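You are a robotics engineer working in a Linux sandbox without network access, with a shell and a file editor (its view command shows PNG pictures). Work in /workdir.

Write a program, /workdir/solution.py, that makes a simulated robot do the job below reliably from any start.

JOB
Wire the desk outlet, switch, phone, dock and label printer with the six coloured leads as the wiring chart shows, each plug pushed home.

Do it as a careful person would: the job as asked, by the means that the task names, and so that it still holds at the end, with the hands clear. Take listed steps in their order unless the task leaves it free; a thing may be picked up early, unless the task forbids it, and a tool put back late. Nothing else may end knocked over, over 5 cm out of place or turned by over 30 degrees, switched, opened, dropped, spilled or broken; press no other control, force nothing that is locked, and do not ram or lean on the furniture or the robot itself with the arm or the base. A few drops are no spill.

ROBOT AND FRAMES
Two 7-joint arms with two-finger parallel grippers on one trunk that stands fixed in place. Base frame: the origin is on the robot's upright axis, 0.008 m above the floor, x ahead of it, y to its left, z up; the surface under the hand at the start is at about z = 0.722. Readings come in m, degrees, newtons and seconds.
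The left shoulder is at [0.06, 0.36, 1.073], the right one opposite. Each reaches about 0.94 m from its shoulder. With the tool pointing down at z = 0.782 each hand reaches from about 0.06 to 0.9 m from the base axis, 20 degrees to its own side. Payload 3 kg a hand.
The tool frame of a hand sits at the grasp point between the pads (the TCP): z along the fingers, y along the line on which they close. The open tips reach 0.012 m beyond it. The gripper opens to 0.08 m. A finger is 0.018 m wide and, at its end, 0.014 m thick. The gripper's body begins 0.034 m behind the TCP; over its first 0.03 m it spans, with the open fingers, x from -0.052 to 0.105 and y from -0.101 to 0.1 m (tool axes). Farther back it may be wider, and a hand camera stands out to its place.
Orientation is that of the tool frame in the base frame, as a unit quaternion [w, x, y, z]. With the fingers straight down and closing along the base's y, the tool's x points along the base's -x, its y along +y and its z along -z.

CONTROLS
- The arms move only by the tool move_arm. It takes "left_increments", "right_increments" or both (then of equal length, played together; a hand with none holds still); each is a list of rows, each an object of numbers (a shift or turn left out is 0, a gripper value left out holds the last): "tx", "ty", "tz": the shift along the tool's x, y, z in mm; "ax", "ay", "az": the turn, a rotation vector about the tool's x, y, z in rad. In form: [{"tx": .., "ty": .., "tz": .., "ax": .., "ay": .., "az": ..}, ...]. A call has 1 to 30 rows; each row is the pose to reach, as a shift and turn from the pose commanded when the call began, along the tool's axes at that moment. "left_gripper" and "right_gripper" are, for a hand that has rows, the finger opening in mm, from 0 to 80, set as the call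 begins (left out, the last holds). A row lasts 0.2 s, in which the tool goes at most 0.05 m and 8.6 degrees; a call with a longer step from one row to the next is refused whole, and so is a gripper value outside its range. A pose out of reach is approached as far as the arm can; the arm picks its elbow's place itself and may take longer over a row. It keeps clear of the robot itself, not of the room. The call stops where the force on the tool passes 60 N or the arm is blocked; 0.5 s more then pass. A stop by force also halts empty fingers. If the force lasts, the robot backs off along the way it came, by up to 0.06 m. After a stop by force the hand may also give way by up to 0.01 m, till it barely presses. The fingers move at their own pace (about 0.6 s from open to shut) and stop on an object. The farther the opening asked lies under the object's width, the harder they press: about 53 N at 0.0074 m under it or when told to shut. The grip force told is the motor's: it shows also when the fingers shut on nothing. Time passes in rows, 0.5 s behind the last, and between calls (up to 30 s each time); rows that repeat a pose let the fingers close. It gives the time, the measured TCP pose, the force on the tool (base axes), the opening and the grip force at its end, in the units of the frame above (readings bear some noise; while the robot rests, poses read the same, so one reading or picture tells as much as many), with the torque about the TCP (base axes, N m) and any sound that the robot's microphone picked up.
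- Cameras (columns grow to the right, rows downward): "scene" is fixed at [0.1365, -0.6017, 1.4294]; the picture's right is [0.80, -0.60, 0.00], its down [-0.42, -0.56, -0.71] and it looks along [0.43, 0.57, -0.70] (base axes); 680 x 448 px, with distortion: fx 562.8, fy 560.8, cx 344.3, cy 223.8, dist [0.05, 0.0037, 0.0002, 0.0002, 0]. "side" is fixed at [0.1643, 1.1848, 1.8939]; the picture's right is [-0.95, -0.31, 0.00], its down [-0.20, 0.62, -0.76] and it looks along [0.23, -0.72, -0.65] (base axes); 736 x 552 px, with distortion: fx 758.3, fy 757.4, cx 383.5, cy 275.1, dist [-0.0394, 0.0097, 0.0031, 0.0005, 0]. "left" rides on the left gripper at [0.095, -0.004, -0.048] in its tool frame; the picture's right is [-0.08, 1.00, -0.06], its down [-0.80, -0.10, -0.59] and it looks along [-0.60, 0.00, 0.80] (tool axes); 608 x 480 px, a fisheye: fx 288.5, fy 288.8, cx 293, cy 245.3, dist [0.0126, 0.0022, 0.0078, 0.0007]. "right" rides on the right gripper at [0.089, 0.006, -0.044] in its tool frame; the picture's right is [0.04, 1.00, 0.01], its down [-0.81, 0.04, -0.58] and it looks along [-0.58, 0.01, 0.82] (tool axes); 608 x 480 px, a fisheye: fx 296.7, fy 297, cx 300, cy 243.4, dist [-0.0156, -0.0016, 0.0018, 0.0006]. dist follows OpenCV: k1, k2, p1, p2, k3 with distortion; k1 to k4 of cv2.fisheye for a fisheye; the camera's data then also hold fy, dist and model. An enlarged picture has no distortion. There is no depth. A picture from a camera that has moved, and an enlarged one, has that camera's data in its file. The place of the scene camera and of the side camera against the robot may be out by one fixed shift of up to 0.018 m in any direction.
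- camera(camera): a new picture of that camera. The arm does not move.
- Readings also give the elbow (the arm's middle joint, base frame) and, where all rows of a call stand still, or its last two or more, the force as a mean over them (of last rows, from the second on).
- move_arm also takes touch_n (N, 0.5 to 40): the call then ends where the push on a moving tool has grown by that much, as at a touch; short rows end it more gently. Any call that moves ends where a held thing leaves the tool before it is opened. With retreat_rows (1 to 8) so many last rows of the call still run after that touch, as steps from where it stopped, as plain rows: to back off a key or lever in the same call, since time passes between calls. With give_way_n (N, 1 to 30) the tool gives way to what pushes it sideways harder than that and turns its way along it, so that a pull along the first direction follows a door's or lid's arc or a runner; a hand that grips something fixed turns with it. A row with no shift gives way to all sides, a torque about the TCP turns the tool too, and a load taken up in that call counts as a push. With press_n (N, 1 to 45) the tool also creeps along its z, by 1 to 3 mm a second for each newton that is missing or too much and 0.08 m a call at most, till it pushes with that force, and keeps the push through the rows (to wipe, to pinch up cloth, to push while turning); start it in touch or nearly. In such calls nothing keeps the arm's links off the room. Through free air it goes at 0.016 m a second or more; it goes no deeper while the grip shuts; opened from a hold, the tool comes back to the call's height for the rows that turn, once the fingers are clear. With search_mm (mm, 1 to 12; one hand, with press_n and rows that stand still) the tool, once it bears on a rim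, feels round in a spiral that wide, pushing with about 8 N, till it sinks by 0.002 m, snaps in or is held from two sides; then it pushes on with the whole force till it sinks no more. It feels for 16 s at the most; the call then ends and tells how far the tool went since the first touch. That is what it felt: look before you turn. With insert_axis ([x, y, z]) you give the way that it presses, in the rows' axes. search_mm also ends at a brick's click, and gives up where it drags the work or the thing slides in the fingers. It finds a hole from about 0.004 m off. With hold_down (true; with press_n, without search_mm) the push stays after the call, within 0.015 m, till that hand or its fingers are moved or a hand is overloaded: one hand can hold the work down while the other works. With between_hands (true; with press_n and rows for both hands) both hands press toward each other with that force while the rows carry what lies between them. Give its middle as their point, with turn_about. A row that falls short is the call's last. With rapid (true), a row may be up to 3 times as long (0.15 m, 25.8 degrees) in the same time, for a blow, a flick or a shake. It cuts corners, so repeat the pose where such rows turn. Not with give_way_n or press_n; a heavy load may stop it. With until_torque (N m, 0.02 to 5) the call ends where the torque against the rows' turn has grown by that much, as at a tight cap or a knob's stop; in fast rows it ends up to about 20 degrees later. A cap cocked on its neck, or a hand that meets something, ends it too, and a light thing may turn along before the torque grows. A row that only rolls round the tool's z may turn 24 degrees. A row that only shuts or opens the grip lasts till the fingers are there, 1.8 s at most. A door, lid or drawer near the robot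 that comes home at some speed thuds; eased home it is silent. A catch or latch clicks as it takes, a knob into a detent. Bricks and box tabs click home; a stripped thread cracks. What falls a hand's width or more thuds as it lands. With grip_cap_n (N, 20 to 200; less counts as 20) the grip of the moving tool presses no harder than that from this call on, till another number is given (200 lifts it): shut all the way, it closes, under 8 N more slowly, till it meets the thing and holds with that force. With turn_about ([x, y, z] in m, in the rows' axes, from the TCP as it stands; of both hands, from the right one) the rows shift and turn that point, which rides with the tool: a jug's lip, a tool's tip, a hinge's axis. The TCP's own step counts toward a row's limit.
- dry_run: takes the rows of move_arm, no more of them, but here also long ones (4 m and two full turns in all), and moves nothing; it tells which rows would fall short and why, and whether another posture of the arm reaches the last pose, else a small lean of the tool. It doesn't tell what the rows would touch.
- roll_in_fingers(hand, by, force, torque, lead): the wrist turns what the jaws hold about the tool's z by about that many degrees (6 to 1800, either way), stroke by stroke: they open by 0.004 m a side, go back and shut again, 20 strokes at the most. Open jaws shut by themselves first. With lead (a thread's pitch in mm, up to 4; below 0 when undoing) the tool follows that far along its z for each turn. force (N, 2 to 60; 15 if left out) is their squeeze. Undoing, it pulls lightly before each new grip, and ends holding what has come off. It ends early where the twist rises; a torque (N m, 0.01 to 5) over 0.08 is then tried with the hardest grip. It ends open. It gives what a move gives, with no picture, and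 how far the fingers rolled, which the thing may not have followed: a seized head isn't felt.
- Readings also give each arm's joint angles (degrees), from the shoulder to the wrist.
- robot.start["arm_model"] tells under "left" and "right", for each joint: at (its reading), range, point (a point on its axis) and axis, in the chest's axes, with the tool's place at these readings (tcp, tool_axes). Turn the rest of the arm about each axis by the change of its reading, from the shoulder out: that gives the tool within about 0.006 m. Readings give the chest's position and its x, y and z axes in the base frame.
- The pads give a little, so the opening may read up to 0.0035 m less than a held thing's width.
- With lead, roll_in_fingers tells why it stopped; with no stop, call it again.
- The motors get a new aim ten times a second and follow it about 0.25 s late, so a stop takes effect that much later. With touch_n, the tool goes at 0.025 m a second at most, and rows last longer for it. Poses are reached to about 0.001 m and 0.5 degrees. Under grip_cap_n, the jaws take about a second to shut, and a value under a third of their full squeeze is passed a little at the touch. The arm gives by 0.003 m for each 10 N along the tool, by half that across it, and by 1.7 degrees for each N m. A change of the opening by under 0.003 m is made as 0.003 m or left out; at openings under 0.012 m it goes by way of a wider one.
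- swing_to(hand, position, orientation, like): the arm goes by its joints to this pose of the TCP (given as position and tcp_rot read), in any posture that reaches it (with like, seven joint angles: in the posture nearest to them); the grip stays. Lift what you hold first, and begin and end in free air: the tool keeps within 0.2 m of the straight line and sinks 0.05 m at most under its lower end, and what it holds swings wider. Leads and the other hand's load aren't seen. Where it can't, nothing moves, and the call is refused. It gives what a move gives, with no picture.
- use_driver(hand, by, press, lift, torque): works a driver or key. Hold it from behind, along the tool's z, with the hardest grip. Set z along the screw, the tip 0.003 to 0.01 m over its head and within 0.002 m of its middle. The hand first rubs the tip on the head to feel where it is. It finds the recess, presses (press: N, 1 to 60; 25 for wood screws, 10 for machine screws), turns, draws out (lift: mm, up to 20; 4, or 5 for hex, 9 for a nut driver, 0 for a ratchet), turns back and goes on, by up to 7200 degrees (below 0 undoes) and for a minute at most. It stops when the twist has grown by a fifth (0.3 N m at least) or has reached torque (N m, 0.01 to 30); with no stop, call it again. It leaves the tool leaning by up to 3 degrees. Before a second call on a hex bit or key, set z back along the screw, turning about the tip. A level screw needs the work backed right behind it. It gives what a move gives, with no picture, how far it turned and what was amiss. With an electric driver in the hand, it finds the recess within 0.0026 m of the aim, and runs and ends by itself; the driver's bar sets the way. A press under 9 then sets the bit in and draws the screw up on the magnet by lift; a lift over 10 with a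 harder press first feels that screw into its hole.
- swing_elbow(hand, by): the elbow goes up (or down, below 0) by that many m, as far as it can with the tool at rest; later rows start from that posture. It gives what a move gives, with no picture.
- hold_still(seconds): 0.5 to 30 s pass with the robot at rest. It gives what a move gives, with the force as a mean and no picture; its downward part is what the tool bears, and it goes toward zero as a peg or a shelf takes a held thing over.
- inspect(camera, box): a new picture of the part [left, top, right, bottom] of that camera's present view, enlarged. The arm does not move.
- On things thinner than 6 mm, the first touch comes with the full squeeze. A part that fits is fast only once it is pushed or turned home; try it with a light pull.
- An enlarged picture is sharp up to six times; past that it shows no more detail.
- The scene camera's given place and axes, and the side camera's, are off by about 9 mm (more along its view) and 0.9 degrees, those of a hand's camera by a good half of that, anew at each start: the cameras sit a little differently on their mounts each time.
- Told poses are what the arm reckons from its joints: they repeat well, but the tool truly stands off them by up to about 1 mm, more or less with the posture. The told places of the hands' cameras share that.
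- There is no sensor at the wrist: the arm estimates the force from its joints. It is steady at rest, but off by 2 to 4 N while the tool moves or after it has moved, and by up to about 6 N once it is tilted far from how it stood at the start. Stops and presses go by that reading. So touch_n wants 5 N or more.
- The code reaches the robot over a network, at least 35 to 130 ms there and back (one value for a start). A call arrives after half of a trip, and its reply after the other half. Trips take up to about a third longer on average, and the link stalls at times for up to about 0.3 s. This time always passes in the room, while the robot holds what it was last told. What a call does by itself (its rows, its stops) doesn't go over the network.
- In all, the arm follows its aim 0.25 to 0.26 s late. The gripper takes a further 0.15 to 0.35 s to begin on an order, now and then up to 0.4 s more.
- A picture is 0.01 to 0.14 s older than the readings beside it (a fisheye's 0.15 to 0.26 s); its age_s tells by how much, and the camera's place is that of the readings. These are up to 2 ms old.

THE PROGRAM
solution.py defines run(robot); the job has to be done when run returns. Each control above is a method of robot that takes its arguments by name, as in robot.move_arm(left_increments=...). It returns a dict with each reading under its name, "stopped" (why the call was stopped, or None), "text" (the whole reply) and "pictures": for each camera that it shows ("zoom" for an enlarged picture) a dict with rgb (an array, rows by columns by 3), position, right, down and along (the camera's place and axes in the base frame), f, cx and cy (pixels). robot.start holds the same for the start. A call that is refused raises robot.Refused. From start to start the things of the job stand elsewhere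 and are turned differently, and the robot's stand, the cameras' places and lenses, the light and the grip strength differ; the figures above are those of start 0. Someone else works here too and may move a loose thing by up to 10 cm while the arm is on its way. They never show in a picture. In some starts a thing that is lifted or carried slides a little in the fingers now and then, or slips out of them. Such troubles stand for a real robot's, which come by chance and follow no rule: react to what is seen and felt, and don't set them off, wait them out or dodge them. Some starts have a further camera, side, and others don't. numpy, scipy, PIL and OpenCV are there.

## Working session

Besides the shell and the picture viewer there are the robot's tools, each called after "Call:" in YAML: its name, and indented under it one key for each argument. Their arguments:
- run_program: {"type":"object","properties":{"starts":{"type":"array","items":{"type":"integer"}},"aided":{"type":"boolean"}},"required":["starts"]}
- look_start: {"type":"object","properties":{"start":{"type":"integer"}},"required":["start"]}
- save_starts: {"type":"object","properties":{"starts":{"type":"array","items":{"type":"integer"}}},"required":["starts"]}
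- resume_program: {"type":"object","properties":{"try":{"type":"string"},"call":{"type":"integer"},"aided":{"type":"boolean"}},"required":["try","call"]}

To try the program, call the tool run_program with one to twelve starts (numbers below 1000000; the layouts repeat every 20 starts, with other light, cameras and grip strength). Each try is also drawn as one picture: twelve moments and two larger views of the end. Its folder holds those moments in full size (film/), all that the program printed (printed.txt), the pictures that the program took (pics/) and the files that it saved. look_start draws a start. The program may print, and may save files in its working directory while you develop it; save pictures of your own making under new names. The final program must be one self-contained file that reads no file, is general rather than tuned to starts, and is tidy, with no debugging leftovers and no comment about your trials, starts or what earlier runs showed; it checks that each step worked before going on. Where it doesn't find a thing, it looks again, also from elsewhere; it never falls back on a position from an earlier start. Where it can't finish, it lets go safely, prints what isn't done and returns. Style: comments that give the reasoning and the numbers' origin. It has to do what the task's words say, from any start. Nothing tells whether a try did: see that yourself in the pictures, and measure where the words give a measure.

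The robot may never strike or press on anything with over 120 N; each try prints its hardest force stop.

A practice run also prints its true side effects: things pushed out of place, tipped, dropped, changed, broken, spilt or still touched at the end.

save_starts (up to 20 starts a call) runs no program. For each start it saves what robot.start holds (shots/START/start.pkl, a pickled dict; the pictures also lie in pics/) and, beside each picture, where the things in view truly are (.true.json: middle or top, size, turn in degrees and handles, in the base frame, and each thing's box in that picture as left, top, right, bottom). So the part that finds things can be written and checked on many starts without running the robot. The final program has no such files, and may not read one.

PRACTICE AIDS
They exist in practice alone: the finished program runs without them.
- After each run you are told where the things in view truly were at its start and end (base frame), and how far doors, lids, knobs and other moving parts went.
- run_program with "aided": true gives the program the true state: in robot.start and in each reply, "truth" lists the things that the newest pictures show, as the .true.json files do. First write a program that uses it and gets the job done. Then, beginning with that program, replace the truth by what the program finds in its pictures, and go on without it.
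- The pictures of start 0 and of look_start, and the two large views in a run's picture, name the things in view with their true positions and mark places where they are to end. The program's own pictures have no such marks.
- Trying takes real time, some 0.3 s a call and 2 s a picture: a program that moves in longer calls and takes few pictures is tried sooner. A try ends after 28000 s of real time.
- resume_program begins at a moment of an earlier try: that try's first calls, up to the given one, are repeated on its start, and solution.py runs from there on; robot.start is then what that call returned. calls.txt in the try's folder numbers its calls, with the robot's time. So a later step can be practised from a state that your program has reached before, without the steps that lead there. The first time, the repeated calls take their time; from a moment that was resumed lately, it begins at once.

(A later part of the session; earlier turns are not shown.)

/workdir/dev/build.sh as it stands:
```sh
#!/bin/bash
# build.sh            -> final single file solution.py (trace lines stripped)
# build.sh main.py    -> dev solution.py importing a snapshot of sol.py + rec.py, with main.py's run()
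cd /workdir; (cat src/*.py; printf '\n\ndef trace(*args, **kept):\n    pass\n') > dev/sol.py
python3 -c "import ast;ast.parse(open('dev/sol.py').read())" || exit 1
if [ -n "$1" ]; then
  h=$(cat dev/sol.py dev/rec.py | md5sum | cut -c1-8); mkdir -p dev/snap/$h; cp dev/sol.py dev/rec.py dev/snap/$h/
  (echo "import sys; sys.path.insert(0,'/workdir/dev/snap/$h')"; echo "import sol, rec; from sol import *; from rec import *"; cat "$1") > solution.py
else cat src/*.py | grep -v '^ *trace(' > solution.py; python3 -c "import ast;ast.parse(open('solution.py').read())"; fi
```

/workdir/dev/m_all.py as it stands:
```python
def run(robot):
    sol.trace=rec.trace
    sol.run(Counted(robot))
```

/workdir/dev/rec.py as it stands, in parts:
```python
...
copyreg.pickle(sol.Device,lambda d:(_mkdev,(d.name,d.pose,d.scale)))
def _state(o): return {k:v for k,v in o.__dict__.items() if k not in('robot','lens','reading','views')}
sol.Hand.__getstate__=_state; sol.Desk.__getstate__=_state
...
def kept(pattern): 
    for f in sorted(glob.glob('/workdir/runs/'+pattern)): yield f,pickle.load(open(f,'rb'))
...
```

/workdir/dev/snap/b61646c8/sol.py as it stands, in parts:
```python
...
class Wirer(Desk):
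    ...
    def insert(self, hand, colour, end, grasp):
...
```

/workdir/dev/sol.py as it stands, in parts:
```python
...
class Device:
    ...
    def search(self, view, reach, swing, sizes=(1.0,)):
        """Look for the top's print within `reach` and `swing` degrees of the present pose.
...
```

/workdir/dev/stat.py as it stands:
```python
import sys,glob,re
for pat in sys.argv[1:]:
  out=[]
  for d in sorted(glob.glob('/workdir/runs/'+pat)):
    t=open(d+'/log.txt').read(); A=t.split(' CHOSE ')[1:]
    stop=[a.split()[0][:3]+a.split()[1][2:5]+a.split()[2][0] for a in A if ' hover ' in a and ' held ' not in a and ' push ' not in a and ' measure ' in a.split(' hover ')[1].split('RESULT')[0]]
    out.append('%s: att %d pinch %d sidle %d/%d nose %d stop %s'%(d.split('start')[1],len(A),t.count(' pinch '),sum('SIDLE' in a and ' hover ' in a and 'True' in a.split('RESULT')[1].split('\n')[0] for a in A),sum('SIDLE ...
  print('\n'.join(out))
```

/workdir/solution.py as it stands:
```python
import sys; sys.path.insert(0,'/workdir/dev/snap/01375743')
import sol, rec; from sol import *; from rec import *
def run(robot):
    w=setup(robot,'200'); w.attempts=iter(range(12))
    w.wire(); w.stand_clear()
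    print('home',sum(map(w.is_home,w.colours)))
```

View /workdir/v/a.png

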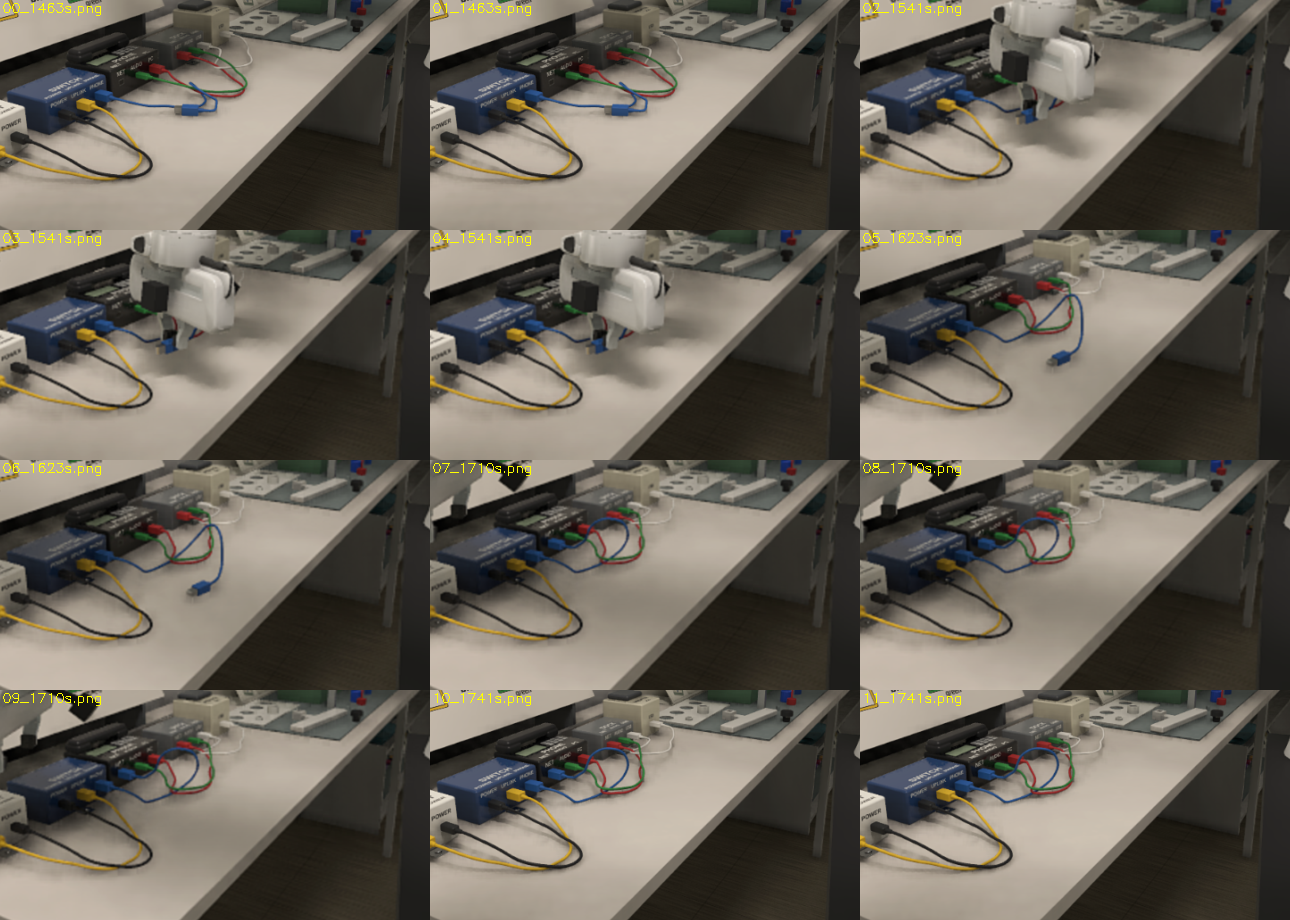

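```bash
cd /workdir; dev/build.sh && python3 dev/lint.py 2>&1 | tail -4; awk 'length>120' solution.py; python3 - <<'E' 2>&1 | tail -3
import itertools,pickle,warnings
print(len(pickle.dumps(itertools.cycle((1,-1)))))
E
sed -i "s/if k not in('robot','lens','reading','views')/if k not in('robot','lens','reading','views','sides')/" dev/rec.py; dev/build.sh dev/m_all.py
```

```text
unused top ['run']
unread attrs set()
undefined in persist {'trouble'}
<stdin>:2: DeprecationWarning: Pickle, copy, and deepcopy support will be removed from itertools in Python 3.14.
80
```

Call:
run_program:
  starts: [220,223,224,229,232,236,237,238]
  aided: false

```text
start 220: the program ran to its end; ended at 1664 s after 801 calls; force stops 0; side effects: none; picture: runs/035_start220/film.png
truly, at the start (base frame, m): yellow lead middle [0.458, 0.128, 0.725]; yellow plug middle [0.545, 0.187, 0.729], turned -75.0 degrees; yellow plug middle [0.577, 0.142, 0.729], turned -71.0 degrees; black lead middle [0.367, 0.245, 0.72]; black plug middle [0.447, 0.299, 0.728], turned -80.0 degrees; black plug middle [0.49, 0.255, 0.728], turned -77.0 degrees; blue lead middle [0.46, -0.116, 0.725]; blue plug middle [0.564, -0.064, 0.729], turned -79.0 degrees; blue plug middle [0.574, -0.157, 0.729], turned -96.0 degrees; green lead middle [0.463, 0.036, 0.725]; green plug middle [0.572, 0.023, 0.727], turned -128.0 degrees; green plug middle [0.561, -0.016, 0.727], turned -99.0 degrees; red lead middle [0.335, -0.259, 0.726]; red plug middle [0.452, -0.224, 0.729], turned -96.0 degrees; red plug middle [0.429, -0.344, 0.729], turned -113.0 degrees; white lead middle [0.421, -0.236, 0.725]
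truly, at the end (base frame, m): yellow lead middle [0.552, 0.179, 0.736]; yellow plug middle [0.668, 0.249, 0.751], turned -100.0 degrees; yellow plug middle [0.638, 0.075, 0.751], turned -100.0 degrees; black lead middle [0.546, 0.179, 0.738]; black plug middle [0.659, 0.207, 0.751], turned -100.0 degrees; black plug middle [0.644, 0.118, 0.751], turned -100.0 degrees; blue lead middle [0.52, -0.007, 0.736]; blue plug middle [0.631, 0.032, 0.751], turned -100.0 degrees; blue plug middle [0.62, -0.038, 0.751], turned -100.0 degrees; green lead middle [0.526, -0.117, 0.746]; green plug middle [0.613, -0.083, 0.751], turned -100.0 degrees; green plug middle [0.581, -0.255, 0.751], turned -101.0 degrees; red lead middle [0.516, -0.124, 0.738]; red plug middle [0.605, -0.127, 0.751], turned -101.0 degrees; red plug middle [0.588, -0.215, 0.751], turned -99.0 degrees; white lead middle [0.502, -0.279, 0.748]
All twelve plugs are home.

start 223: the program ran to its end; ended at 3113 s after 1363 calls; force stops 0; side effects: none; picture: runs/035_start223/film.png
truly, at the start (base frame, m): yellow lead middle [0.476, 0.063, 0.726]; yellow plug middle [0.569, 0.102, 0.729], turned -101.0 degrees; yellow plug middle [0.598, 0.034, 0.729], turned -88.0 degrees; black lead middle [0.601, 0.198, 0.725]; black plug middle [0.731, 0.204, 0.728], turned -84.0 degrees; black plug middle [0.675, 0.169, 0.728], turned -76.0 degrees; blue lead middle [0.491, -0.13, 0.727]; blue plug middle [0.571, -0.141, 0.729], turned -136.0 degrees; blue plug middle [0.611, -0.166, 0.729], turned -96.0 degrees; green lead middle [0.485, -0.073, 0.726]; green plug middle [0.582, -0.054, 0.728], turned -97.0 degrees; green plug middle [0.603, -0.076, 0.728], turned -82.0 degrees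; red lead middle [0.481, -0.39, 0.726]; red plug middle [0.548, -0.5, 0.729], turned -163.0 degrees; red plug middle [0.515, -0.459, 0.729], turned -129.0 degrees; white lead middle [0.455, -0.288, 0.726]
truly, at the end (base frame, m): yellow lead middle [0.622, 0.119, 0.74]; yellow plug middle [0.737, 0.182, 0.751], turned -99.0 degrees; yellow plug middle [0.705, 0.01, 0.751], turned -102.0 degrees; black lead middle [0.616, 0.118, 0.737]; black plug middle [0.728, 0.142, 0.751], turned -101.0 degrees; black plug middle [0.711, 0.051, 0.751], turned -101.0 degrees; blue lead middle [0.573, -0.081, 0.759]; blue plug middle [0.696, -0.031, 0.751], turned 79.0 degrees; blue plug middle [0.646, -0.124, 0.751], turned 85.0 degrees; green lead middle [0.592, -0.244, 0.769]; green plug middle [0.641, -0.319, 0.751], turned 79.0 degrees; green plug middle [0.64, -0.167, 0.751], turned -109.0 degrees; red lead middle [0.554, -0.21, 0.735]; red plug middle [0.636, -0.211, 0.751], turned -96.0 degrees; red plug middle [0.648, -0.279, 0.751], turned -102.0 degrees; white lead middle [0.531, -0.347, 0.74]
All twelve plugs are home.

start 224: the program ran to its end; ended at 1660 s after 777 calls; force stops 0; side effects: none; picture: runs/035_start224/film.png
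truly, at the start (base frame, m): yellow lead middle [0.418, 0.117, 0.729]; yellow plug middle [0.473, 0.121, 0.729], turned -140.0 degrees; yellow plug middle [0.549, 0.119, 0.73], turned -103.0 degrees; black lead middle [0.453, 0.317, 0.725]; black plug middle [0.575, 0.252, 0.728], turned -122.0 degrees; black plug middle [0.484, 0.247, 0.728], turned -113.0 degrees; blue lead middle [0.467, -0.153, 0.727]; blue plug middle [0.515, -0.086, 0.729], turned -90.0 degrees; blue plug middle [0.593, -0.11, 0.729], turned -50.0 degrees; green lead middle [0.429, -0.06, 0.725]; green plug middle [0.492, 0.007, 0.728], turned -52.0 degrees; green plug middle [0.556, -0.028, 0.728], turned -71.0 degrees; red lead middle [0.468, -0.412, 0.726]; red plug middle [0.523, -0.33, 0.729], turned -64.0 degrees; red plug middle [0.605, -0.402, 0.729], turned -63.0 degrees; white lead middle [0.487, -0.146, 0.727]
truly, at the end (base frame, m): yellow lead middle [0.513, 0.186, 0.74]; yellow plug middle [0.603, 0.289, 0.751], turned -85.0 degrees; yellow plug middle [0.618, 0.113, 0.752], turned -86.0 degrees; black lead middle [0.503, 0.191, 0.736]; black plug middle [0.605, 0.246, 0.751], turned -85.0 degrees; black plug middle [0.613, 0.155, 0.751], turned -85.0 degrees; blue lead middle [0.531, -0.003, 0.74]; blue plug middle [0.621, 0.07, 0.751], turned -86.0 degrees; blue plug middle [0.633, -0.039, 0.752], turned -84.0 degrees; green lead middle [0.572, -0.102, 0.746]; green plug middle [0.637, -0.083, 0.751], turned -86.0 degrees; green plug middle [0.645, -0.221, 0.751], turned -86.0 degrees; red lead middle [0.535, -0.172, 0.736]; red plug middle [0.64, -0.127, 0.752], turned -85.0 degrees; red plug middle [0.642, -0.18, 0.751], turned -85.0 degrees; white lead middle [0.553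, -0.268, 0.741]
All twelve plugs are home.

start 229: the program ran to its end; ended at 2778 s after 1285 calls; force stops 0; side effects: none; picture: runs/035_start229/film.png
truly, at the start (base frame, m): yellow lead middle [0.367, 0.247, 0.724]; yellow plug middle [0.452, 0.255, 0.727], turned -121.0 degrees; yellow plug middle [0.492, 0.22, 0.727], turned -97.0 degrees; black lead middle [0.39, 0.37, 0.723]; black plug middle [0.508, 0.35, 0.726], turned -116.0 degrees; black plug middle [0.469, 0.3, 0.726], turned -103.0 degrees; blue lead middle [0.432, -0.011, 0.724]; blue plug middle [0.545, 0.034, 0.727], turned -82.0 degrees; blue plug middle [0.535, -0.027, 0.728], turned -76.0 degrees; green lead middle [0.393, 0.106, 0.723]; green plug middle [0.487, 0.13, 0.726], turned -102.0 degrees; green plug middle [0.514, 0.105, 0.726], turned -75.0 degrees; red lead middle [0.396, -0.213, 0.724]; red plug middle [0.469, -0.182, 0.727], turned -131.0 degrees; red plug middle [0.519, -0.203, 0.727], turned -71.0 degrees; white lead middle [0.428, -0.083, 0.724]
truly, at the end (base frame, m): yellow lead middle [0.477, 0.311, 0.735]; yellow plug middle [0.574, 0.405, 0.75], turned -87.0 degrees; yellow plug middle [0.583, 0.228, 0.75], turned -87.0 degrees; black lead middle [0.47, 0.313, 0.736]; black plug middle [0.574, 0.362, 0.75], turned -88.0 degrees; black plug middle [0.579, 0.272, 0.751], turned -87.0 degrees; blue lead middle [0.508, 0.093, 0.736]; blue plug middle [0.585, 0.185, 0.75], turned -86.0 degrees; blue plug middle [0.59, 0.105, 0.75], turned -86.0 degrees; green lead middle [0.495, -0.032, 0.734]; green plug middle [0.593, 0.06, 0.75], turned -87.0 degrees; green plug middle [0.6, -0.106, 0.75], turned -87.0 degrees; red lead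 middle [0.489, -0.018, 0.736]; red plug middle [0.595, 0.016, 0.75], turned -89.0 degrees; red plug middle [0.598, -0.064, 0.75], turned -87.0 degrees; white lead middle [0.509, -0.179, 0.735]
All twelve plugs are home.

start 232: the program ran to its end; ended at 1600 s after 743 calls; force stops 0; side effects: none; picture: runs/035_start232/film.png
truly, at the start (base frame, m): yellow lead middle [0.431, 0.017, 0.737]; yellow plug middle [0.535, 0.089, 0.741], turned -63.0 degrees; yellow plug middle [0.524, 0.022, 0.741], turned -43.0 degrees; black lead middle [0.5, 0.217, 0.739]; black plug middle [0.624, 0.233, 0.741], turned -99.0 degrees; black plug middle [0.568, 0.225, 0.74], turned -37.0 degrees; blue lead middle [0.542, -0.13, 0.737]; blue plug middle [0.636, -0.069, 0.741], turned -70.0 degrees; blue plug middle [0.637, -0.09, 0.741], turned -53.0 degrees; green lead middle [0.524, -0.06, 0.737]; green plug middle [0.605, 0.02, 0.739], turned -60.0 degrees; green plug middle [0.634, -0.032, 0.739], turned -60.0 degrees; red lead middle [0.5, -0.348, 0.737]; red plug middle [0.61, -0.327, 0.741], turned -90.0 degrees; red plug middle [0.607, -0.367, 0.741], turned -86.0 degrees; white lead middle [0.521, -0.233, 0.737]
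truly, at the end (base frame, m): yellow lead middle [0.582, 0.176, 0.751]; yellow plug middle [0.679, 0.264, 0.762], turned -87.0 degrees; yellow plug middle [0.688, 0.09, 0.762], turned -89.0 degrees; black lead middle [0.576, 0.173, 0.749]; black plug middle [0.679, 0.223, 0.763], turned -87.0 degrees; black plug middle [0.684, 0.13, 0.762], turned -87.0 degrees; blue lead middle [0.59, -0.021, 0.748]; blue plug middle [0.69, 0.048, 0.762], turned -87.0 degrees; blue plug middle [0.701, -0.072, 0.762], turned -88.0 degrees; green lead middle [0.598, -0.186, 0.749]; green plug middle [0.704, -0.115, 0.762], turned -87.0 degrees; green plug middle [0.705, -0.245, 0.762], turned -87.0 degrees; red lead middle [0.599, -0.181, 0.75]; red plug middle [0.705, -0.157, 0.762], turned -88.0 degrees; red plug middle [0.702, -0.206, 0.762], turned -87.0 degrees; white lead middle [0.604, -0.333, 0.75]
All twelve plugs are home.

start 236: the program ran to its end; ended at 1971 s after 937 calls; force stops 0; side effects: none; picture: runs/035_start236/film.png
truly, at the start (base frame, m): yellow lead middle [0.593, 0.038, 0.727]; yellow plug middle [0.679, -0.002, 0.731], turned -136.0 degrees; yellow plug middle [0.679, -0.055, 0.731], turned -128.0 degrees; black lead middle [0.619, 0.129, 0.727]; black plug middle [0.738, 0.123, 0.73], turned -105.0 degrees; black plug middle [0.703, 0.103, 0.73], turned -67.0 degrees; blue lead middle [0.53, -0.214, 0.73]; blue plug middle [0.66, -0.221, 0.732], turned -70.0 degrees; blue plug middle [0.581, -0.22, 0.731], turned -49.0 degrees; green lead middle [0.527, -0.092, 0.727]; green plug middle [0.615, -0.093, 0.729], turned -122.0 degrees; green plug middle [0.645, -0.143, 0.729], turned -103.0 degrees; red lead middle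 [0.453, -0.523, 0.727]; red plug middle [0.549, -0.487, 0.731], turned -66.0 degrees; red plug middle [0.568, -0.54, 0.731], turned -91.0 degrees; white lead middle [0.506, -0.304, 0.727]
truly, at the end (base frame, m): yellow lead middle [0.677, 0.027, 0.738]; yellow plug middle [0.795, 0.097, 0.752], turned -104.0 degrees; yellow plug middle [0.752, -0.073, 0.753], turned -104.0 degrees; black lead middle [0.67, 0.038, 0.736]; black plug middle [0.783, 0.057, 0.752], turned -104.0 degrees; black plug middle [0.761, -0.032, 0.752], turned -104.0 degrees; blue lead middle [0.632, -0.119, 0.739]; blue plug middle [0.742, -0.115, 0.753], turned -103.0 degrees; blue plug middle [0.727, -0.188, 0.753], turned -104.0 degrees; green lead middle [0.594, -0.307, 0.738]; green plug middle [0.716, -0.232, 0.753], turned -104.0 degrees; green plug middle [0.671, -0.399, 0.753], turned -104.0 degrees; red lead middle [0.588, -0.298, 0.737]; red plug middle [0.705, -0.274, 0.753], turned -105.0 degrees; red plug middle [0.68, -0.359, 0.753], turned -104.0 degrees; white lead middle [0.558, -0.432, 0.738]
All twelve plugs are home.

start 237: the program ran to its end; ended at 2734 s after 1240 calls; force stops 0; side effects: none; picture: runs/035_start237/film.png
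truly, at the start (base frame, m): yellow lead middle [0.406, 0.33, 0.73]; yellow plug middle [0.459, 0.265, 0.729], turned -150.0 degrees; yellow plug middle [0.52, 0.287, 0.73], turned -119.0 degrees; black lead middle [0.402, 0.373, 0.726]; black plug middle [0.503, 0.361, 0.728], turned -112.0 degrees; black plug middle [0.508, 0.34, 0.728], turned -94.0 degrees; blue lead middle [0.439, 0.03, 0.726]; blue plug middle [0.526, 0.097, 0.729], turned -74.0 degrees; blue plug middle [0.561, 0.027, 0.729], turned -78.0 degrees; green lead middle [0.497, 0.18, 0.727]; green plug middle [0.606, 0.208, 0.728], turned -90.0 degrees; green plug middle [0.605, 0.148, 0.728], turned -90.0 degrees; red lead middle [0.452, -0.258, 0.726]; red plug middle [0.553, -0.18, 0.729], turned -61.0 degrees; red plug middle [0.533, -0.242, 0.729], turned -26.0 degrees; white lead middle [0.446, -0.053, 0.727]
truly, at the end (base frame, m): yellow lead middle [0.504, 0.473, 0.701]; yellow plug middle [0.626, 0.432, 0.751], turned -88.0 degrees; yellow plug middle [0.488, 0.5, 0.557], turned 78.0 degrees; black lead middle [0.525, 0.343, 0.736]; black plug middle [0.627, 0.391, 0.751], turned -87.0 degrees; black plug middle [0.634, 0.297, 0.751], turned -86.0 degrees; blue lead middle [0.546, 0.138, 0.738]; blue plug middle [0.64, 0.215, 0.751], turned -86.0 degrees; blue plug middle [0.651, 0.121, 0.751], turned -86.0 degrees; green lead middle [0.556, 0.013, 0.74]; green plug middle [0.654, 0.078, 0.751], turned -87.0 degrees; green plug middle [0.659, -0.078, 0.751], turned -87.0 degrees; red lead middle [0.557, 0.027, 0.737]; red plug middle [0.656, 0.035, 0.751], turned -87.0 degrees; red plug middle [0.656, -0.038, 0.751], turned -87.0 degrees; white lead middle [0.561, -0.182, 0.737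]
Broke off: a plug was not found.
Broke off: a plug was not found.
Broke off: a plug was not found.
Not plugged home: SWITCH UPLINK

start 238: the program ran to its end; ended at 1772 s after 800 calls; force stops 0; side effects: none; picture: runs/035_start238/film.png
truly, at the start (base frame, m): yellow lead middle [0.438, 0.252, 0.737]; yellow plug middle [0.54, 0.298, 0.741], turned -72.0 degrees; yellow plug middle [0.55, 0.232, 0.741], turned -98.0 degrees; black lead middle [0.332, 0.363, 0.737]; black plug middle [0.435, 0.373, 0.74], turned -106.0 degrees; black plug middle [0.443, 0.326, 0.74], turned -97.0 degrees; blue lead middle [0.437, -0.103, 0.737]; blue plug middle [0.477, -0.009, 0.741], turned -49.0 degrees; blue plug middle [0.566, -0.066, 0.741], turned -65.0 degrees; green lead middle [0.418, 0.117, 0.737]; green plug middle [0.516, 0.183, 0.74], turned -58.0 degrees; green plug middle [0.533, 0.091, 0.74], turned -91.0 degrees; red lead middle [0.423, -0.309, 0.737]; red plug middle [0.471, -0.223, 0.741], turned -55.0 degrees; red plug middle [0.539, -0.253, 0.741], turned -54.0 degrees; white lead middle [0.413, -0.217, 0.737]
truly, at the end (base frame, m): yellow lead middle [0.468, 0.282, 0.75]; yellow plug middle [0.56, 0.379, 0.763], turned -85.0 degrees; yellow plug middle [0.573, 0.203, 0.763], turned -86.0 degrees; black lead middle [0.469, 0.295, 0.751]; black plug middle [0.568, 0.246, 0.763], turned -86.0 degrees; black plug middle [0.561, 0.336, 0.763], turned -86.0 degrees; blue lead middle [0.485, 0.084, 0.749]; blue plug middle [0.577, 0.16, 0.763], turned -86.0 degrees; blue plug middle [0.586, 0.071, 0.763], turned -86.0 degrees; green lead middle [0.49, -0.054, 0.748]; green plug middle [0.59, 0.027, 0.763], turned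 -85.0 degrees; green plug middle [0.599, -0.131, 0.763], turned -86.0 degrees; red lead middle [0.485, -0.059, 0.75]; red plug middle [0.592, -0.017, 0.763], turned -86.0 degrees; red plug middle [0.595, -0.09, 0.763], turned -85.0 degrees; white lead middle [0.497, -0.213, 0.749]
All twelve plugs are home.
```

```bash
cd /workdir; python3 dev/stat.py '035_*' 2>&1 | tail -8; grep -c taut runs/035_*/log.txt | tr '\n' ' '; echo; grep -v "scan\|study\|fits\|hover\|mouth\|held" runs/035_start223/log.txt | tail -42 | cut -c1-190
```

```text
220: att 20 pinch 1 sidle 0/0 nose 0 stop 
223: att 42 pinch 8 sidle 1/1 nose 0 stop 
224: att 22 pinch 4 sidle 0/0 nose 0 stop 
229: att 40 pinch 15 sidle 0/2 nose 0 stop 
232: att 19 pinch 2 sidle 0/0 nose 0 stop 
236: att 23 pinch 3 sidle 1/5 nose 0 stop 
237: att 31 pinch 4 sidle 1/1 nose 0 stop 
238: att 22 pinch 3 sidle 1/1 nose 0 stop 
runs/035_start220/log.txt:0 runs/035_start223/log.txt:6 runs/035_start224/log.txt:0 runs/035_start229/log.txt:0 runs/035_start232/log.txt:0 runs/035_start236/log.txt:0 runs/035_start237/log.txt:0 runs/035_start238/log.txt:0 
1136|3074s measure PHONE right [3.9 -178.6 -0.7] -0.13 0 0.81 [-0.6 -0.0 0.8] 2 0.79 [-0.0 -0.3 0.2] 1 0.72 [-0.9 0.2 0.9] #173
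1140|3079s measure DOCK right [-0.7 -336.1 0.3] -0.21 0 0.80 [-0.4 0.3 0.4] 1 0.10 [-1.6 -0.3 -0.6] 2 0.93 [-0.4 0.0 -0.1] #174
1144|3084s measure PRINTER right [3.7 -441.3 0.4] -0.40 0 0.82 [-0.5 -0.1 -0.6] #175
1151|3094s CHOSE green ('DOCK', 1) 
1159|3108s RESULT green ('DOCK', 1) False 
1166|3120s CHOSE green ('DOCK', 1) 
1174|3133s pinch 10 [1.1 0.0] #180
1178|3143s gripped 3.20 5.00 [-0.4 1.9 2.6] 
1183|3163s RESULT green ('DOCK', 1) False 
1191|3175s CHOSE green ('DOCK', 1) 
1199|3188s RESULT green ('DOCK', 1) False 
1206|3200s CHOSE green ('DOCK', 1) 
1214|3213s pinch 7 [1.1 0.0] #185
1218|3221s gripped 2.80 5.00 [1.0 1.5 2.5] 
1223|3239s RESULT green ('DOCK', 1) False 
1231|3250s CHOSE green ('DOCK', 1) 
1239|3264s RESULT green ('DOCK', 1) False 
1246|3275s CHOSE green ('DOCK', 1) 
1254|3289s pinch 11 [0.8 0.0] #190
1258|3299s gripped 3.20 5.00 [0.7 1.0 2.3] 
1265|3349s RESULT green ('DOCK', 1) False 
1273|3372s CHOSE green ('DOCK', 1) 
1280|3385s plan green ('DOCK', 1) right [-144.8 -273.7 8.5] True #193 ypr[-163.0 16.8 9.8] NO GRASP
1280|3385s RESULT green ('DOCK', 1) False 
1280|3385s CHOSE green ('DOCK', 1) 
1286|3398s plan green ('DOCK', 1) right [-144.9 -273.8 8.8] True #195 ypr[-163.2 16.8 12.7] NO GRASP
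1286|3398s pinch 14 [1.2 0.0] #196
1290|3412s gripped 2.80 5.00 [1.0 2.7 2.3] 
1297|3461s RESULT green ('DOCK', 1) False 
1305|3474s CHOSE green ('DOCK', 1) 
1312|3487s plan green ('DOCK', 1) right [-93.8 -317.2 8.2] False #199 ypr[-90.1 15.3 3.9] cost 1.1 crowd 0.0 lean 15 grip[-3.0 0.0 9.6] open 23 stance[-90.1 15.3 3.9]
1319|3501s gripped 10.90 11.36 [1.5 1.0 2.7] 
1327|3553s push 10 [-6.2 0.1 0.3] [-1.1 0.7 2.1] 0 
1329|3564s push 28 [-0.6 0.2 0.3] [-3.9 0.3 4.6] 1 
1332|3575s rock 25 [0.2 0.1 -0.4] [-13.0 -0.6 2.4] 1 
1339|3590s measure DOCK right [-0.6 -336.1 0.1] -0.19 0 0.73 [-0.8 0.5 0.7] 1 0.86 [-0.0 0.0 0.0] 2 0.94 [-0.4 0.0 -0.0] #202
1339|3590s RESULT green ('DOCK', 1) True 
1344|3596s measure OUTLET left [0.2 154.9 -0.1] 0.18 0 0.78 [-0.3 -0.4 -0.3] 1 0.75 [-0.5 -0.1 -0.4] #203
1348|3601s measure SWITCH left [0.1 -0.1 0.3] 0.00 1 0.87 [-0.1 0.3 -0.1] 2 0.74 [-0.7 -0.1 -0.3] 0 0.68 [-0.1 -0.0 0.0] #204
1354|3609s measure PHONE right [-29.2 -185.7 -0.4] 4.01 0 0.80 [-0.7 -0.3 0.6] 2 0.81 [-0.1 -0.3 0.3] 1 0.69 [-1.1 0.2 0.5] #205
1358|3613s measure DOCK right [-0.7 -336.1 0.1] -0.20 0 0.73 [-0.7 0.5 0.7] 1 0.86 [-0.0 0.0 0.0] 2 0.94 [-0.4 0.0 -0.1] #206
1362|3618s measure PRINTER right [3.5 -441.2 0.5] -0.39 0 0.82 [-0.3 -0.1 -0.7] #207
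```

```bash
cd /workdir && python3 - <<'E' 2>&1 | tail
import sys; sys.path.insert(0,'/workdir/dev')
import sol,rec,pickle,glob,re; from sol import *; from rec import *
L=[l for l in open('runs/035_start223/log.txt') if 'measure PHONE' in l]
n=int(re.search(r'#(\d+)',L[-1])[1])
k=next(kept(f'035_start223/keep/{n:03d}_*'))[1]
ims=[np.clip(v.rgb[::-1,::-1,::-1]*1.3,0,255).astype(np.uint8) for v in k['views']]
cv2.imwrite('v/a.png',np.hstack(ims))
E
```

```text
(no output)
```

View /workdir/v/a.png

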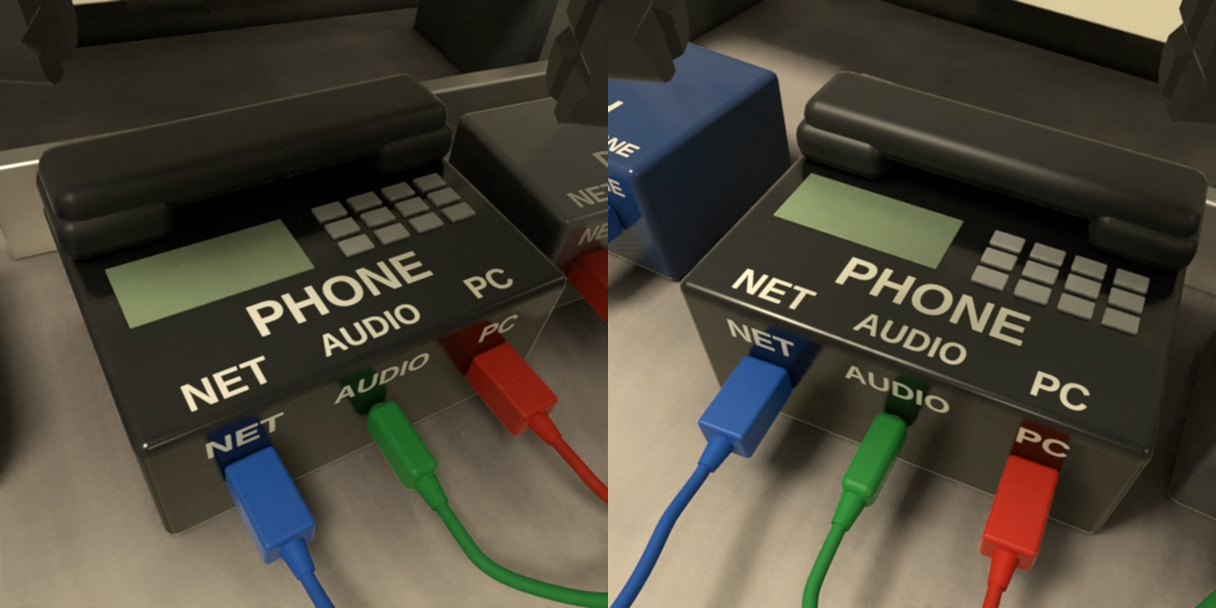

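```bash
cd /workdir && cat > dev/story.py <<'E'
"""story.py RUN.. : one token per attempt"""
import sys,re,glob
for pat in sys.argv[1:]:
  for d in sorted(glob.glob('/workdir/runs/'+pat)):
    out=[]
    for l in open(d+'/log.txt'):
        t=l.split()
        if t[1]=='CHOSE': out.append('%s %s>%s%s'%(l.split('|')[0],t[2][:3],t[3][2:4],t[4][0]))
        elif not out: continue
        elif t[1]=='plan':
            x,y,z=map(float,re.search(r'\[(.*?)\]',l)[1].split()); a=list(map(float,re.search(r'ypr\[(.*?)\]',l)[1].split())); c=re.search(r'crowd (\S+)',l)
            out[-1]+='(%.0f,%.0f y%.0f%s %s)'%(x,y,a[0],' r%.0f'%a[2] if abs(a[2])>25 else '','c'+c[1] if c else 'NG')
        elif t[1]=='pinch': out[-1]+='P'
        elif t[1]=='gripped': out[-1]+='g%.0f'%float(t[2])
        elif t[1]=='taut': out[-1]+='T'+t[2]
        elif t[1]=='nosefirst': out[-1]+='N'
        elif t[1]=='held': out[-1]+='h'
        elif t[1]=='RESULT' and 'True' in l: out[-1]+='*'
    print(d[-12:],' | '.join(out))
E
python3 dev/story.py 035_start223 035_start229 035_start237 2>&1 | tail
```

```text
035_start223 119 whi>PR0(-87,-408 y-22 c0.0)g16h* | 161 whi>DO2(-104,-270 y45 c0.0)g16h* | 204 yel>SW1(-124,3 y14 c0.0)g14h* | 245 gre>DO1(-97,-106 y18 c1.2)g10h* | 283 blu>SW2(-94,-207 y86 c3.5) | 294 bla>SW0(-71,150 y25 c0.0)g12h* | 336 bla>OU1(-26,193 y33 NG) | 347 blu>SW2(-94,-207 y86 c2.8) | 374 red>DO0(-110,-496 y-27 c1.5)g14h* | 413 yel>OU0(-152,76 y43 c1.4)g15h* | 452 bla>OU1(-27,192 y39 NG)Pg3 | 483 bla>OU1(-91,126 y47 c0.0)g12h* | 523 blu>PH0(-72,-208 y59 c4.1) | 533 blu>SW2(-93,-208 y88 c2.4)Pg4 | 564 red>PH2(-102,-467 y-86 c0.0)g15h* | 608 blu>PH0(-155,-66 y-5 r-29 c4.9) | 619 gre>PH1(-287,-74 y123 c3.9) | 629 blu>SW2(-160,-48 y-1 r57 c3.6) | 635 blu>PH0(-155,-66 y-5 r-29 c4.9)Pg3 | 668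 blu>PH0(-188,-138 y5 c0.0)g19T1 | 704 blu>PH0(-135,-134 y5 r89 c0.0)g13T-1 | 740 blu>SW2(-94,-160 y-25 r91 c0.0)g13T1 | 774 gre>PH1 | 794 blu>SW2(-198,-24 y-10 c0.6)g14h* | 833 gre>PH1 | 853 blu>PH0(-169,-59 y20 c0.1)g14h | 892 blu>PH0(-186,-141 y-50 c0.0)g17T-1 | 926 blu>PH0(-142,-140 y0 r98 c0.0)g13T1 | 962 blu>PH0(-176,-87 y74 r90 c0.0)g13T-1 | 999 blu>PH0(-139,-107 y4 c0.9)g15h* | 1041 gre>PH1Pg3 | 1071 gre>PH1(-117,-337 y-0 c2.1) | 1082 gre>PH1(-117,-336 y-0 c1.7)g10h* | 1151 gre>DO1 | 1166 gre>DO1Pg3 | 1191 gre>DO1 | 1206 gre>DO1Pg3 | 1231 gre>DO1 | 1246 gre>DO1Pg3 | 1273 gre>DO1(-145,-274 y-163 NG) | 1280 gre>DO1(-145,-274 y-163 NG)Pg3 | 1305 gre>DO1(-94,-317 y-90 c0.0)g11h*
035_start229 111 bla>OU1(-82,125 y-28 c0.0)g12h* | 154 whi>PR0(-78,-352 y-13 c0.0)g17h* | 196 yel>OU0(-144,34 y-34 c0.1)g15h* | 236 bla>SW0(-110,61 y-30 c0.0)g12h* | 280 yel>SW1(-102,-0 y-48 c0.0)g15h* | 320 blu>SW2(-65,-197 y30 c0.0)g15h* | 359 gre>DO1(-91,-121 y12 r84 c1.7) | 383 red>PH2(-148,-404 y-43 c4.1) | 395 gre>DO1(-91,-122 y12 c0.4)g11h* | 435 blu>PH0(-50,-259 y43 c5.0) | 445 red>PH2(-148,-404 y-43 c0.5)g15h* | 493 blu>PH0(-34,-260 y26 c2.1) | 503 whi>DO2(-35,-284 y-8 c5.1) | 511 blu>PH0(-34,-260 y26 c2.3)g14h* | 556 red>DO0(-33,-463 y-66 NG) | 562 whi>DO2(-82,-160 y60 c0.6)g17h | 597 gre>PH1(-118,-170 y59 c0.4)g11h* | 642 red>DO0(-39,-437 y-65 NG) | 648 whi>DO2(-114,-347 y-38 c1.7)g17h* | 690 red>DO0(-30,-432 y-73 NG)Pg2 | 720 red>DO0(-59,-357 y-36 c5.3) | 727 red>DO0(-59,-356 y-36 c5.0)Pg3 | 750 red>DO0(-59,-352 y-25 c4.8)Pg3 | 774 red>DO0(-54,-352 y-26 c5.0) | 799 red>DO0(-54,-353 y-28 c4.8)Pg3 | 823 red>DO0(-56,-352 y-22 c5.9)Pg3 | 847 red>DO0(-57,-354 y-25 c5.8)Pg3 | 874 whi>DO2(-16,-377 y-0 c0.0)g17* | 910 red>DO0(-57,-357 y-23 c5.4)Pg3 | 936 red>DO0(-57,-354 y-18 c5.5)Pg3 | 960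 red>DO0(-56,-354 y-18 c5.7)Pg3 | 987 whi>DO2(-16,-377 y-0 c1.7)g2* | 1025 red>DO0(-56,-356 y-25 c4.8)Pg3 | 1052 red>DO0(-54,-350 y-21 c5.3)Pg3 | 1076 red>DO0(-57,-347 y-17 c5.2)Pg3 | 1103 whi>DO2(-18,-373 y-15 NG)Pg6 | 1127 whi>DO2(-18,-372 y-15 NG)Pg6 | 1160 whi>DO2(-111,-388 y-27 c0.0)g17h* | 1201 red>DO0(-47,-363 y-34 c4.6)Pg2 | 1228 red>DO0(-87,-282 y13 c0.0)g15h*
035_start237 131 yel>OU0(-191,22 y-63 c0.0)g14h* | 175 bla>SW0(-136,96 y-6 c2.9) | 186 bla>OU1(-136,96 y-6 c3.1) | 192 whi>PR0(-124,-348 y1 c0.0)g16h | 236 whi>DO2(-103,-287 y24 c0.0)g16h* | 280 gre>DO1(-53,-106 y-4 c0.0)g10h* | 328 blu>SW2(-123,-172 y9 c4.6) | 335 red>PH2(-127,-432 y24 c0.0)g14h* | 378 whi>PR0 | 404 whi>PR0(-99,-436 y-59 c0.0)g16h* | 448 red>DO0(-54,-460 y-34 c0.0)g14h* | 494 bla>SW0(-136,96 y-6 c3.3) | 514 bla>OU1(-136,96 y-6 c2.7) | 535 blu>SW2(-123,-173 y9 c4.6)Pg2 | 560 blu>SW2(-204,-29 y29 c0.0)g14h* | 603 gre>PH1(-112,-96 y71 c0.0)g10h* | 651 blu>PH0(-128,-230 y-60 c2.7) | 662 blu>PH0(-128,-230 y-61 c2.8)g14h | 707 blu>PH0(-10,-136 y-0 c0.0)g14* | 745 bla>SW0(-136,96 y-6 c3.4)Pg2 | 769 bla>SW0(-188,34 y-8 c0.0)g11h | 808 bla>OU1(-118,141 y15 c0.0)g11h* | 853 bla>SW0(-100,17 y-44 c0.0)g11h | 893 bla>SW0(-168,19 y-59 c0.0)g11h | 931 bla>SW0(-117,33 y-30 c0.0)g11h | 970 bla>SW0(-169,23 y-55 c0.0)g11h | 1011 bla>SW0(-118,33 y-28 c0.0)g11h* | 1053 yel>SW1 | 1069 yel>SW1Pg2 | 1100 yel>SW1 | 1113 yel>SW1Pg2
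```

```bash
cd /workdir && python3 dev/near.py 035_start237 0.5 0.39 0.729 0 3000 8 185 far 2>&1 | tail -1 | cut -c1-300; awk -F'|' '$1>=769 && $1<=1053' runs/035_start237/log.txt | grep "fits\|push\|search\|mouth\|rock\|CHOSE" | cut -c1-130 | head -40
```

```text
40 [159, 204, 276, 323, 369, 427, 455, 501, 549, 564, 586, 612, 656, 706, 764, 803, 827, 867, 913, 953, 993, 1033, 1073, 1117, 1134, 1158, 1170, 1178, 1204, 1217, 1219, 1231, 1246, 1248, 1261, 1263, 1278, 1290, 1292, 1304]
769|2076s CHOSE black ('SWITCH', 0) 
785|2115s fits 0.55 [0.1 0.1 0.3 -6.6 -0.1 0.2] 0.56 [0.9 0.1 -0.1 -6.8 -0.5 -0.0] 
785|2115s mouth [0.0 -0.2 0.1] 
789|2126s push 10 [-8.1 -0.3 -0.9] [-2.0 1.5 -0.1] 0 
792|2140s search 20 [-8.6 5.1 2.3] [0.8 1.7 -0.4] 0 
808|2178s CHOSE black ('OUTLET', 1) 
826|2219s fits 0.50 [0.2 -0.0 -0.4 -0.3 0.6 0.1] 0.50 [0.6 0.0 -0.5 0.3 0.4 -0.0] 
826|2219s mouth [0.0 -0.3 0.5] 
830|2230s push 10 [-8.0 -0.1 -1.0] [-1.9 -1.2 -2.9] 0 
833|2245s search 20 [-6.2 0.8 0.5] [-2.6 0.8 0.1] 0 
834|2248s push 28 [-4.3 0.7 0.7] [-3.3 2.2 1.8] 0 
837|2259s rock 30 [-0.7 0.6 0.3] [-14.4 -0.6 3.1] 1 
839|2264s rock 25 [-0.6 0.5 0.2] [-14.1 -0.3 0.3] 1 
853|2284s CHOSE black ('SWITCH', 0) 
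868|2317s fits 0.53 [0.3 -0.1 0.3 7.0 0.5 0.1] 0.53 [1.3 -0.1 -0.1 5.3 0.0 0.0] 
868|2317s mouth [0.0 -0.2 -0.1] 
872|2328s push 10 [-8.1 -0.1 -0.8] [-3.2 0.9 -0.2] 0 
875|2340s search 20 [-8.9 5.9 1.9] [-1.2 1.5 -0.5] 0 
893|2389s CHOSE black ('SWITCH', 0) 
908|2427s fits 0.53 [0.2 -0.1 1.3 -9.2 -0.0 0.2] 0.55 [1.4 -0.1 0.8 -8.2 -0.7 0.0] 
908|2427s mouth [0.0 -0.2 0.0] 
912|2437s push 10 [-7.9 -0.5 -0.6] [-3.5 3.4 -2.5] 0 
915|2452s search 20 [-9.1 5.4 2.9] [2.2 1.2 -0.9] 0 
931|2487s CHOSE black ('SWITCH', 0) 
946|2522s fits 0.51 [0.3 0.1 0.4 -6.1 0.1 0.1] 0.53 [1.3 0.1 -0.0 -5.8 -0.7 0.1] 
946|2522s mouth [0.0 0.1 0.1] 
950|2532s push 10 [-7.9 -0.2 -0.8] [-2.9 2.5 -0.5] 0 
953|2545s search 20 [-9.2 5.0 2.2] [0.6 1.0 -1.0] 0 
970|2588s CHOSE black ('SWITCH', 0) 
986|2627s fits 0.52 [0.2 0.4 0.2 0.1 -0.3 0.2] 0.55 [1.1 0.3 -0.1 -1.2 -0.9 0.1] 
986|2627s mouth [0.0 0.1 -0.1] 
990|2636s push 10 [-8.4 -0.1 -1.0] [-4.6 1.2 -1.8] 0 
993|2647s search 20 [-8.8 2.1 0.4] [-2.7 -0.0 -2.2] 0 
1011|2686s CHOSE black ('SWITCH', 0) 
1026|2719s fits 0.50 [0.3 0.2 0.6 -6.8 0.1 0.3] 0.54 [1.9 0.2 -0.1 -7.5 -1.1 0.1] 
1026|2719s mouth [0.0 -0.1 0.2] 
1030|2728s push 10 [-8.6 -0.2 -1.2] [-4.4 2.6 0.2] 0 
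1033|2743s search 20 [-5.3 -0.2 0.6] [-0.9 2.3 -1.6] 0 
1034|2746s push 28 [-5.0 -0.1 0.8] [-4.4 3.3 0.2] 0 
1037|2756s rock 30 [-0.1 -0.0 0.2] [-15.5 0.7 1.0] 1 
```

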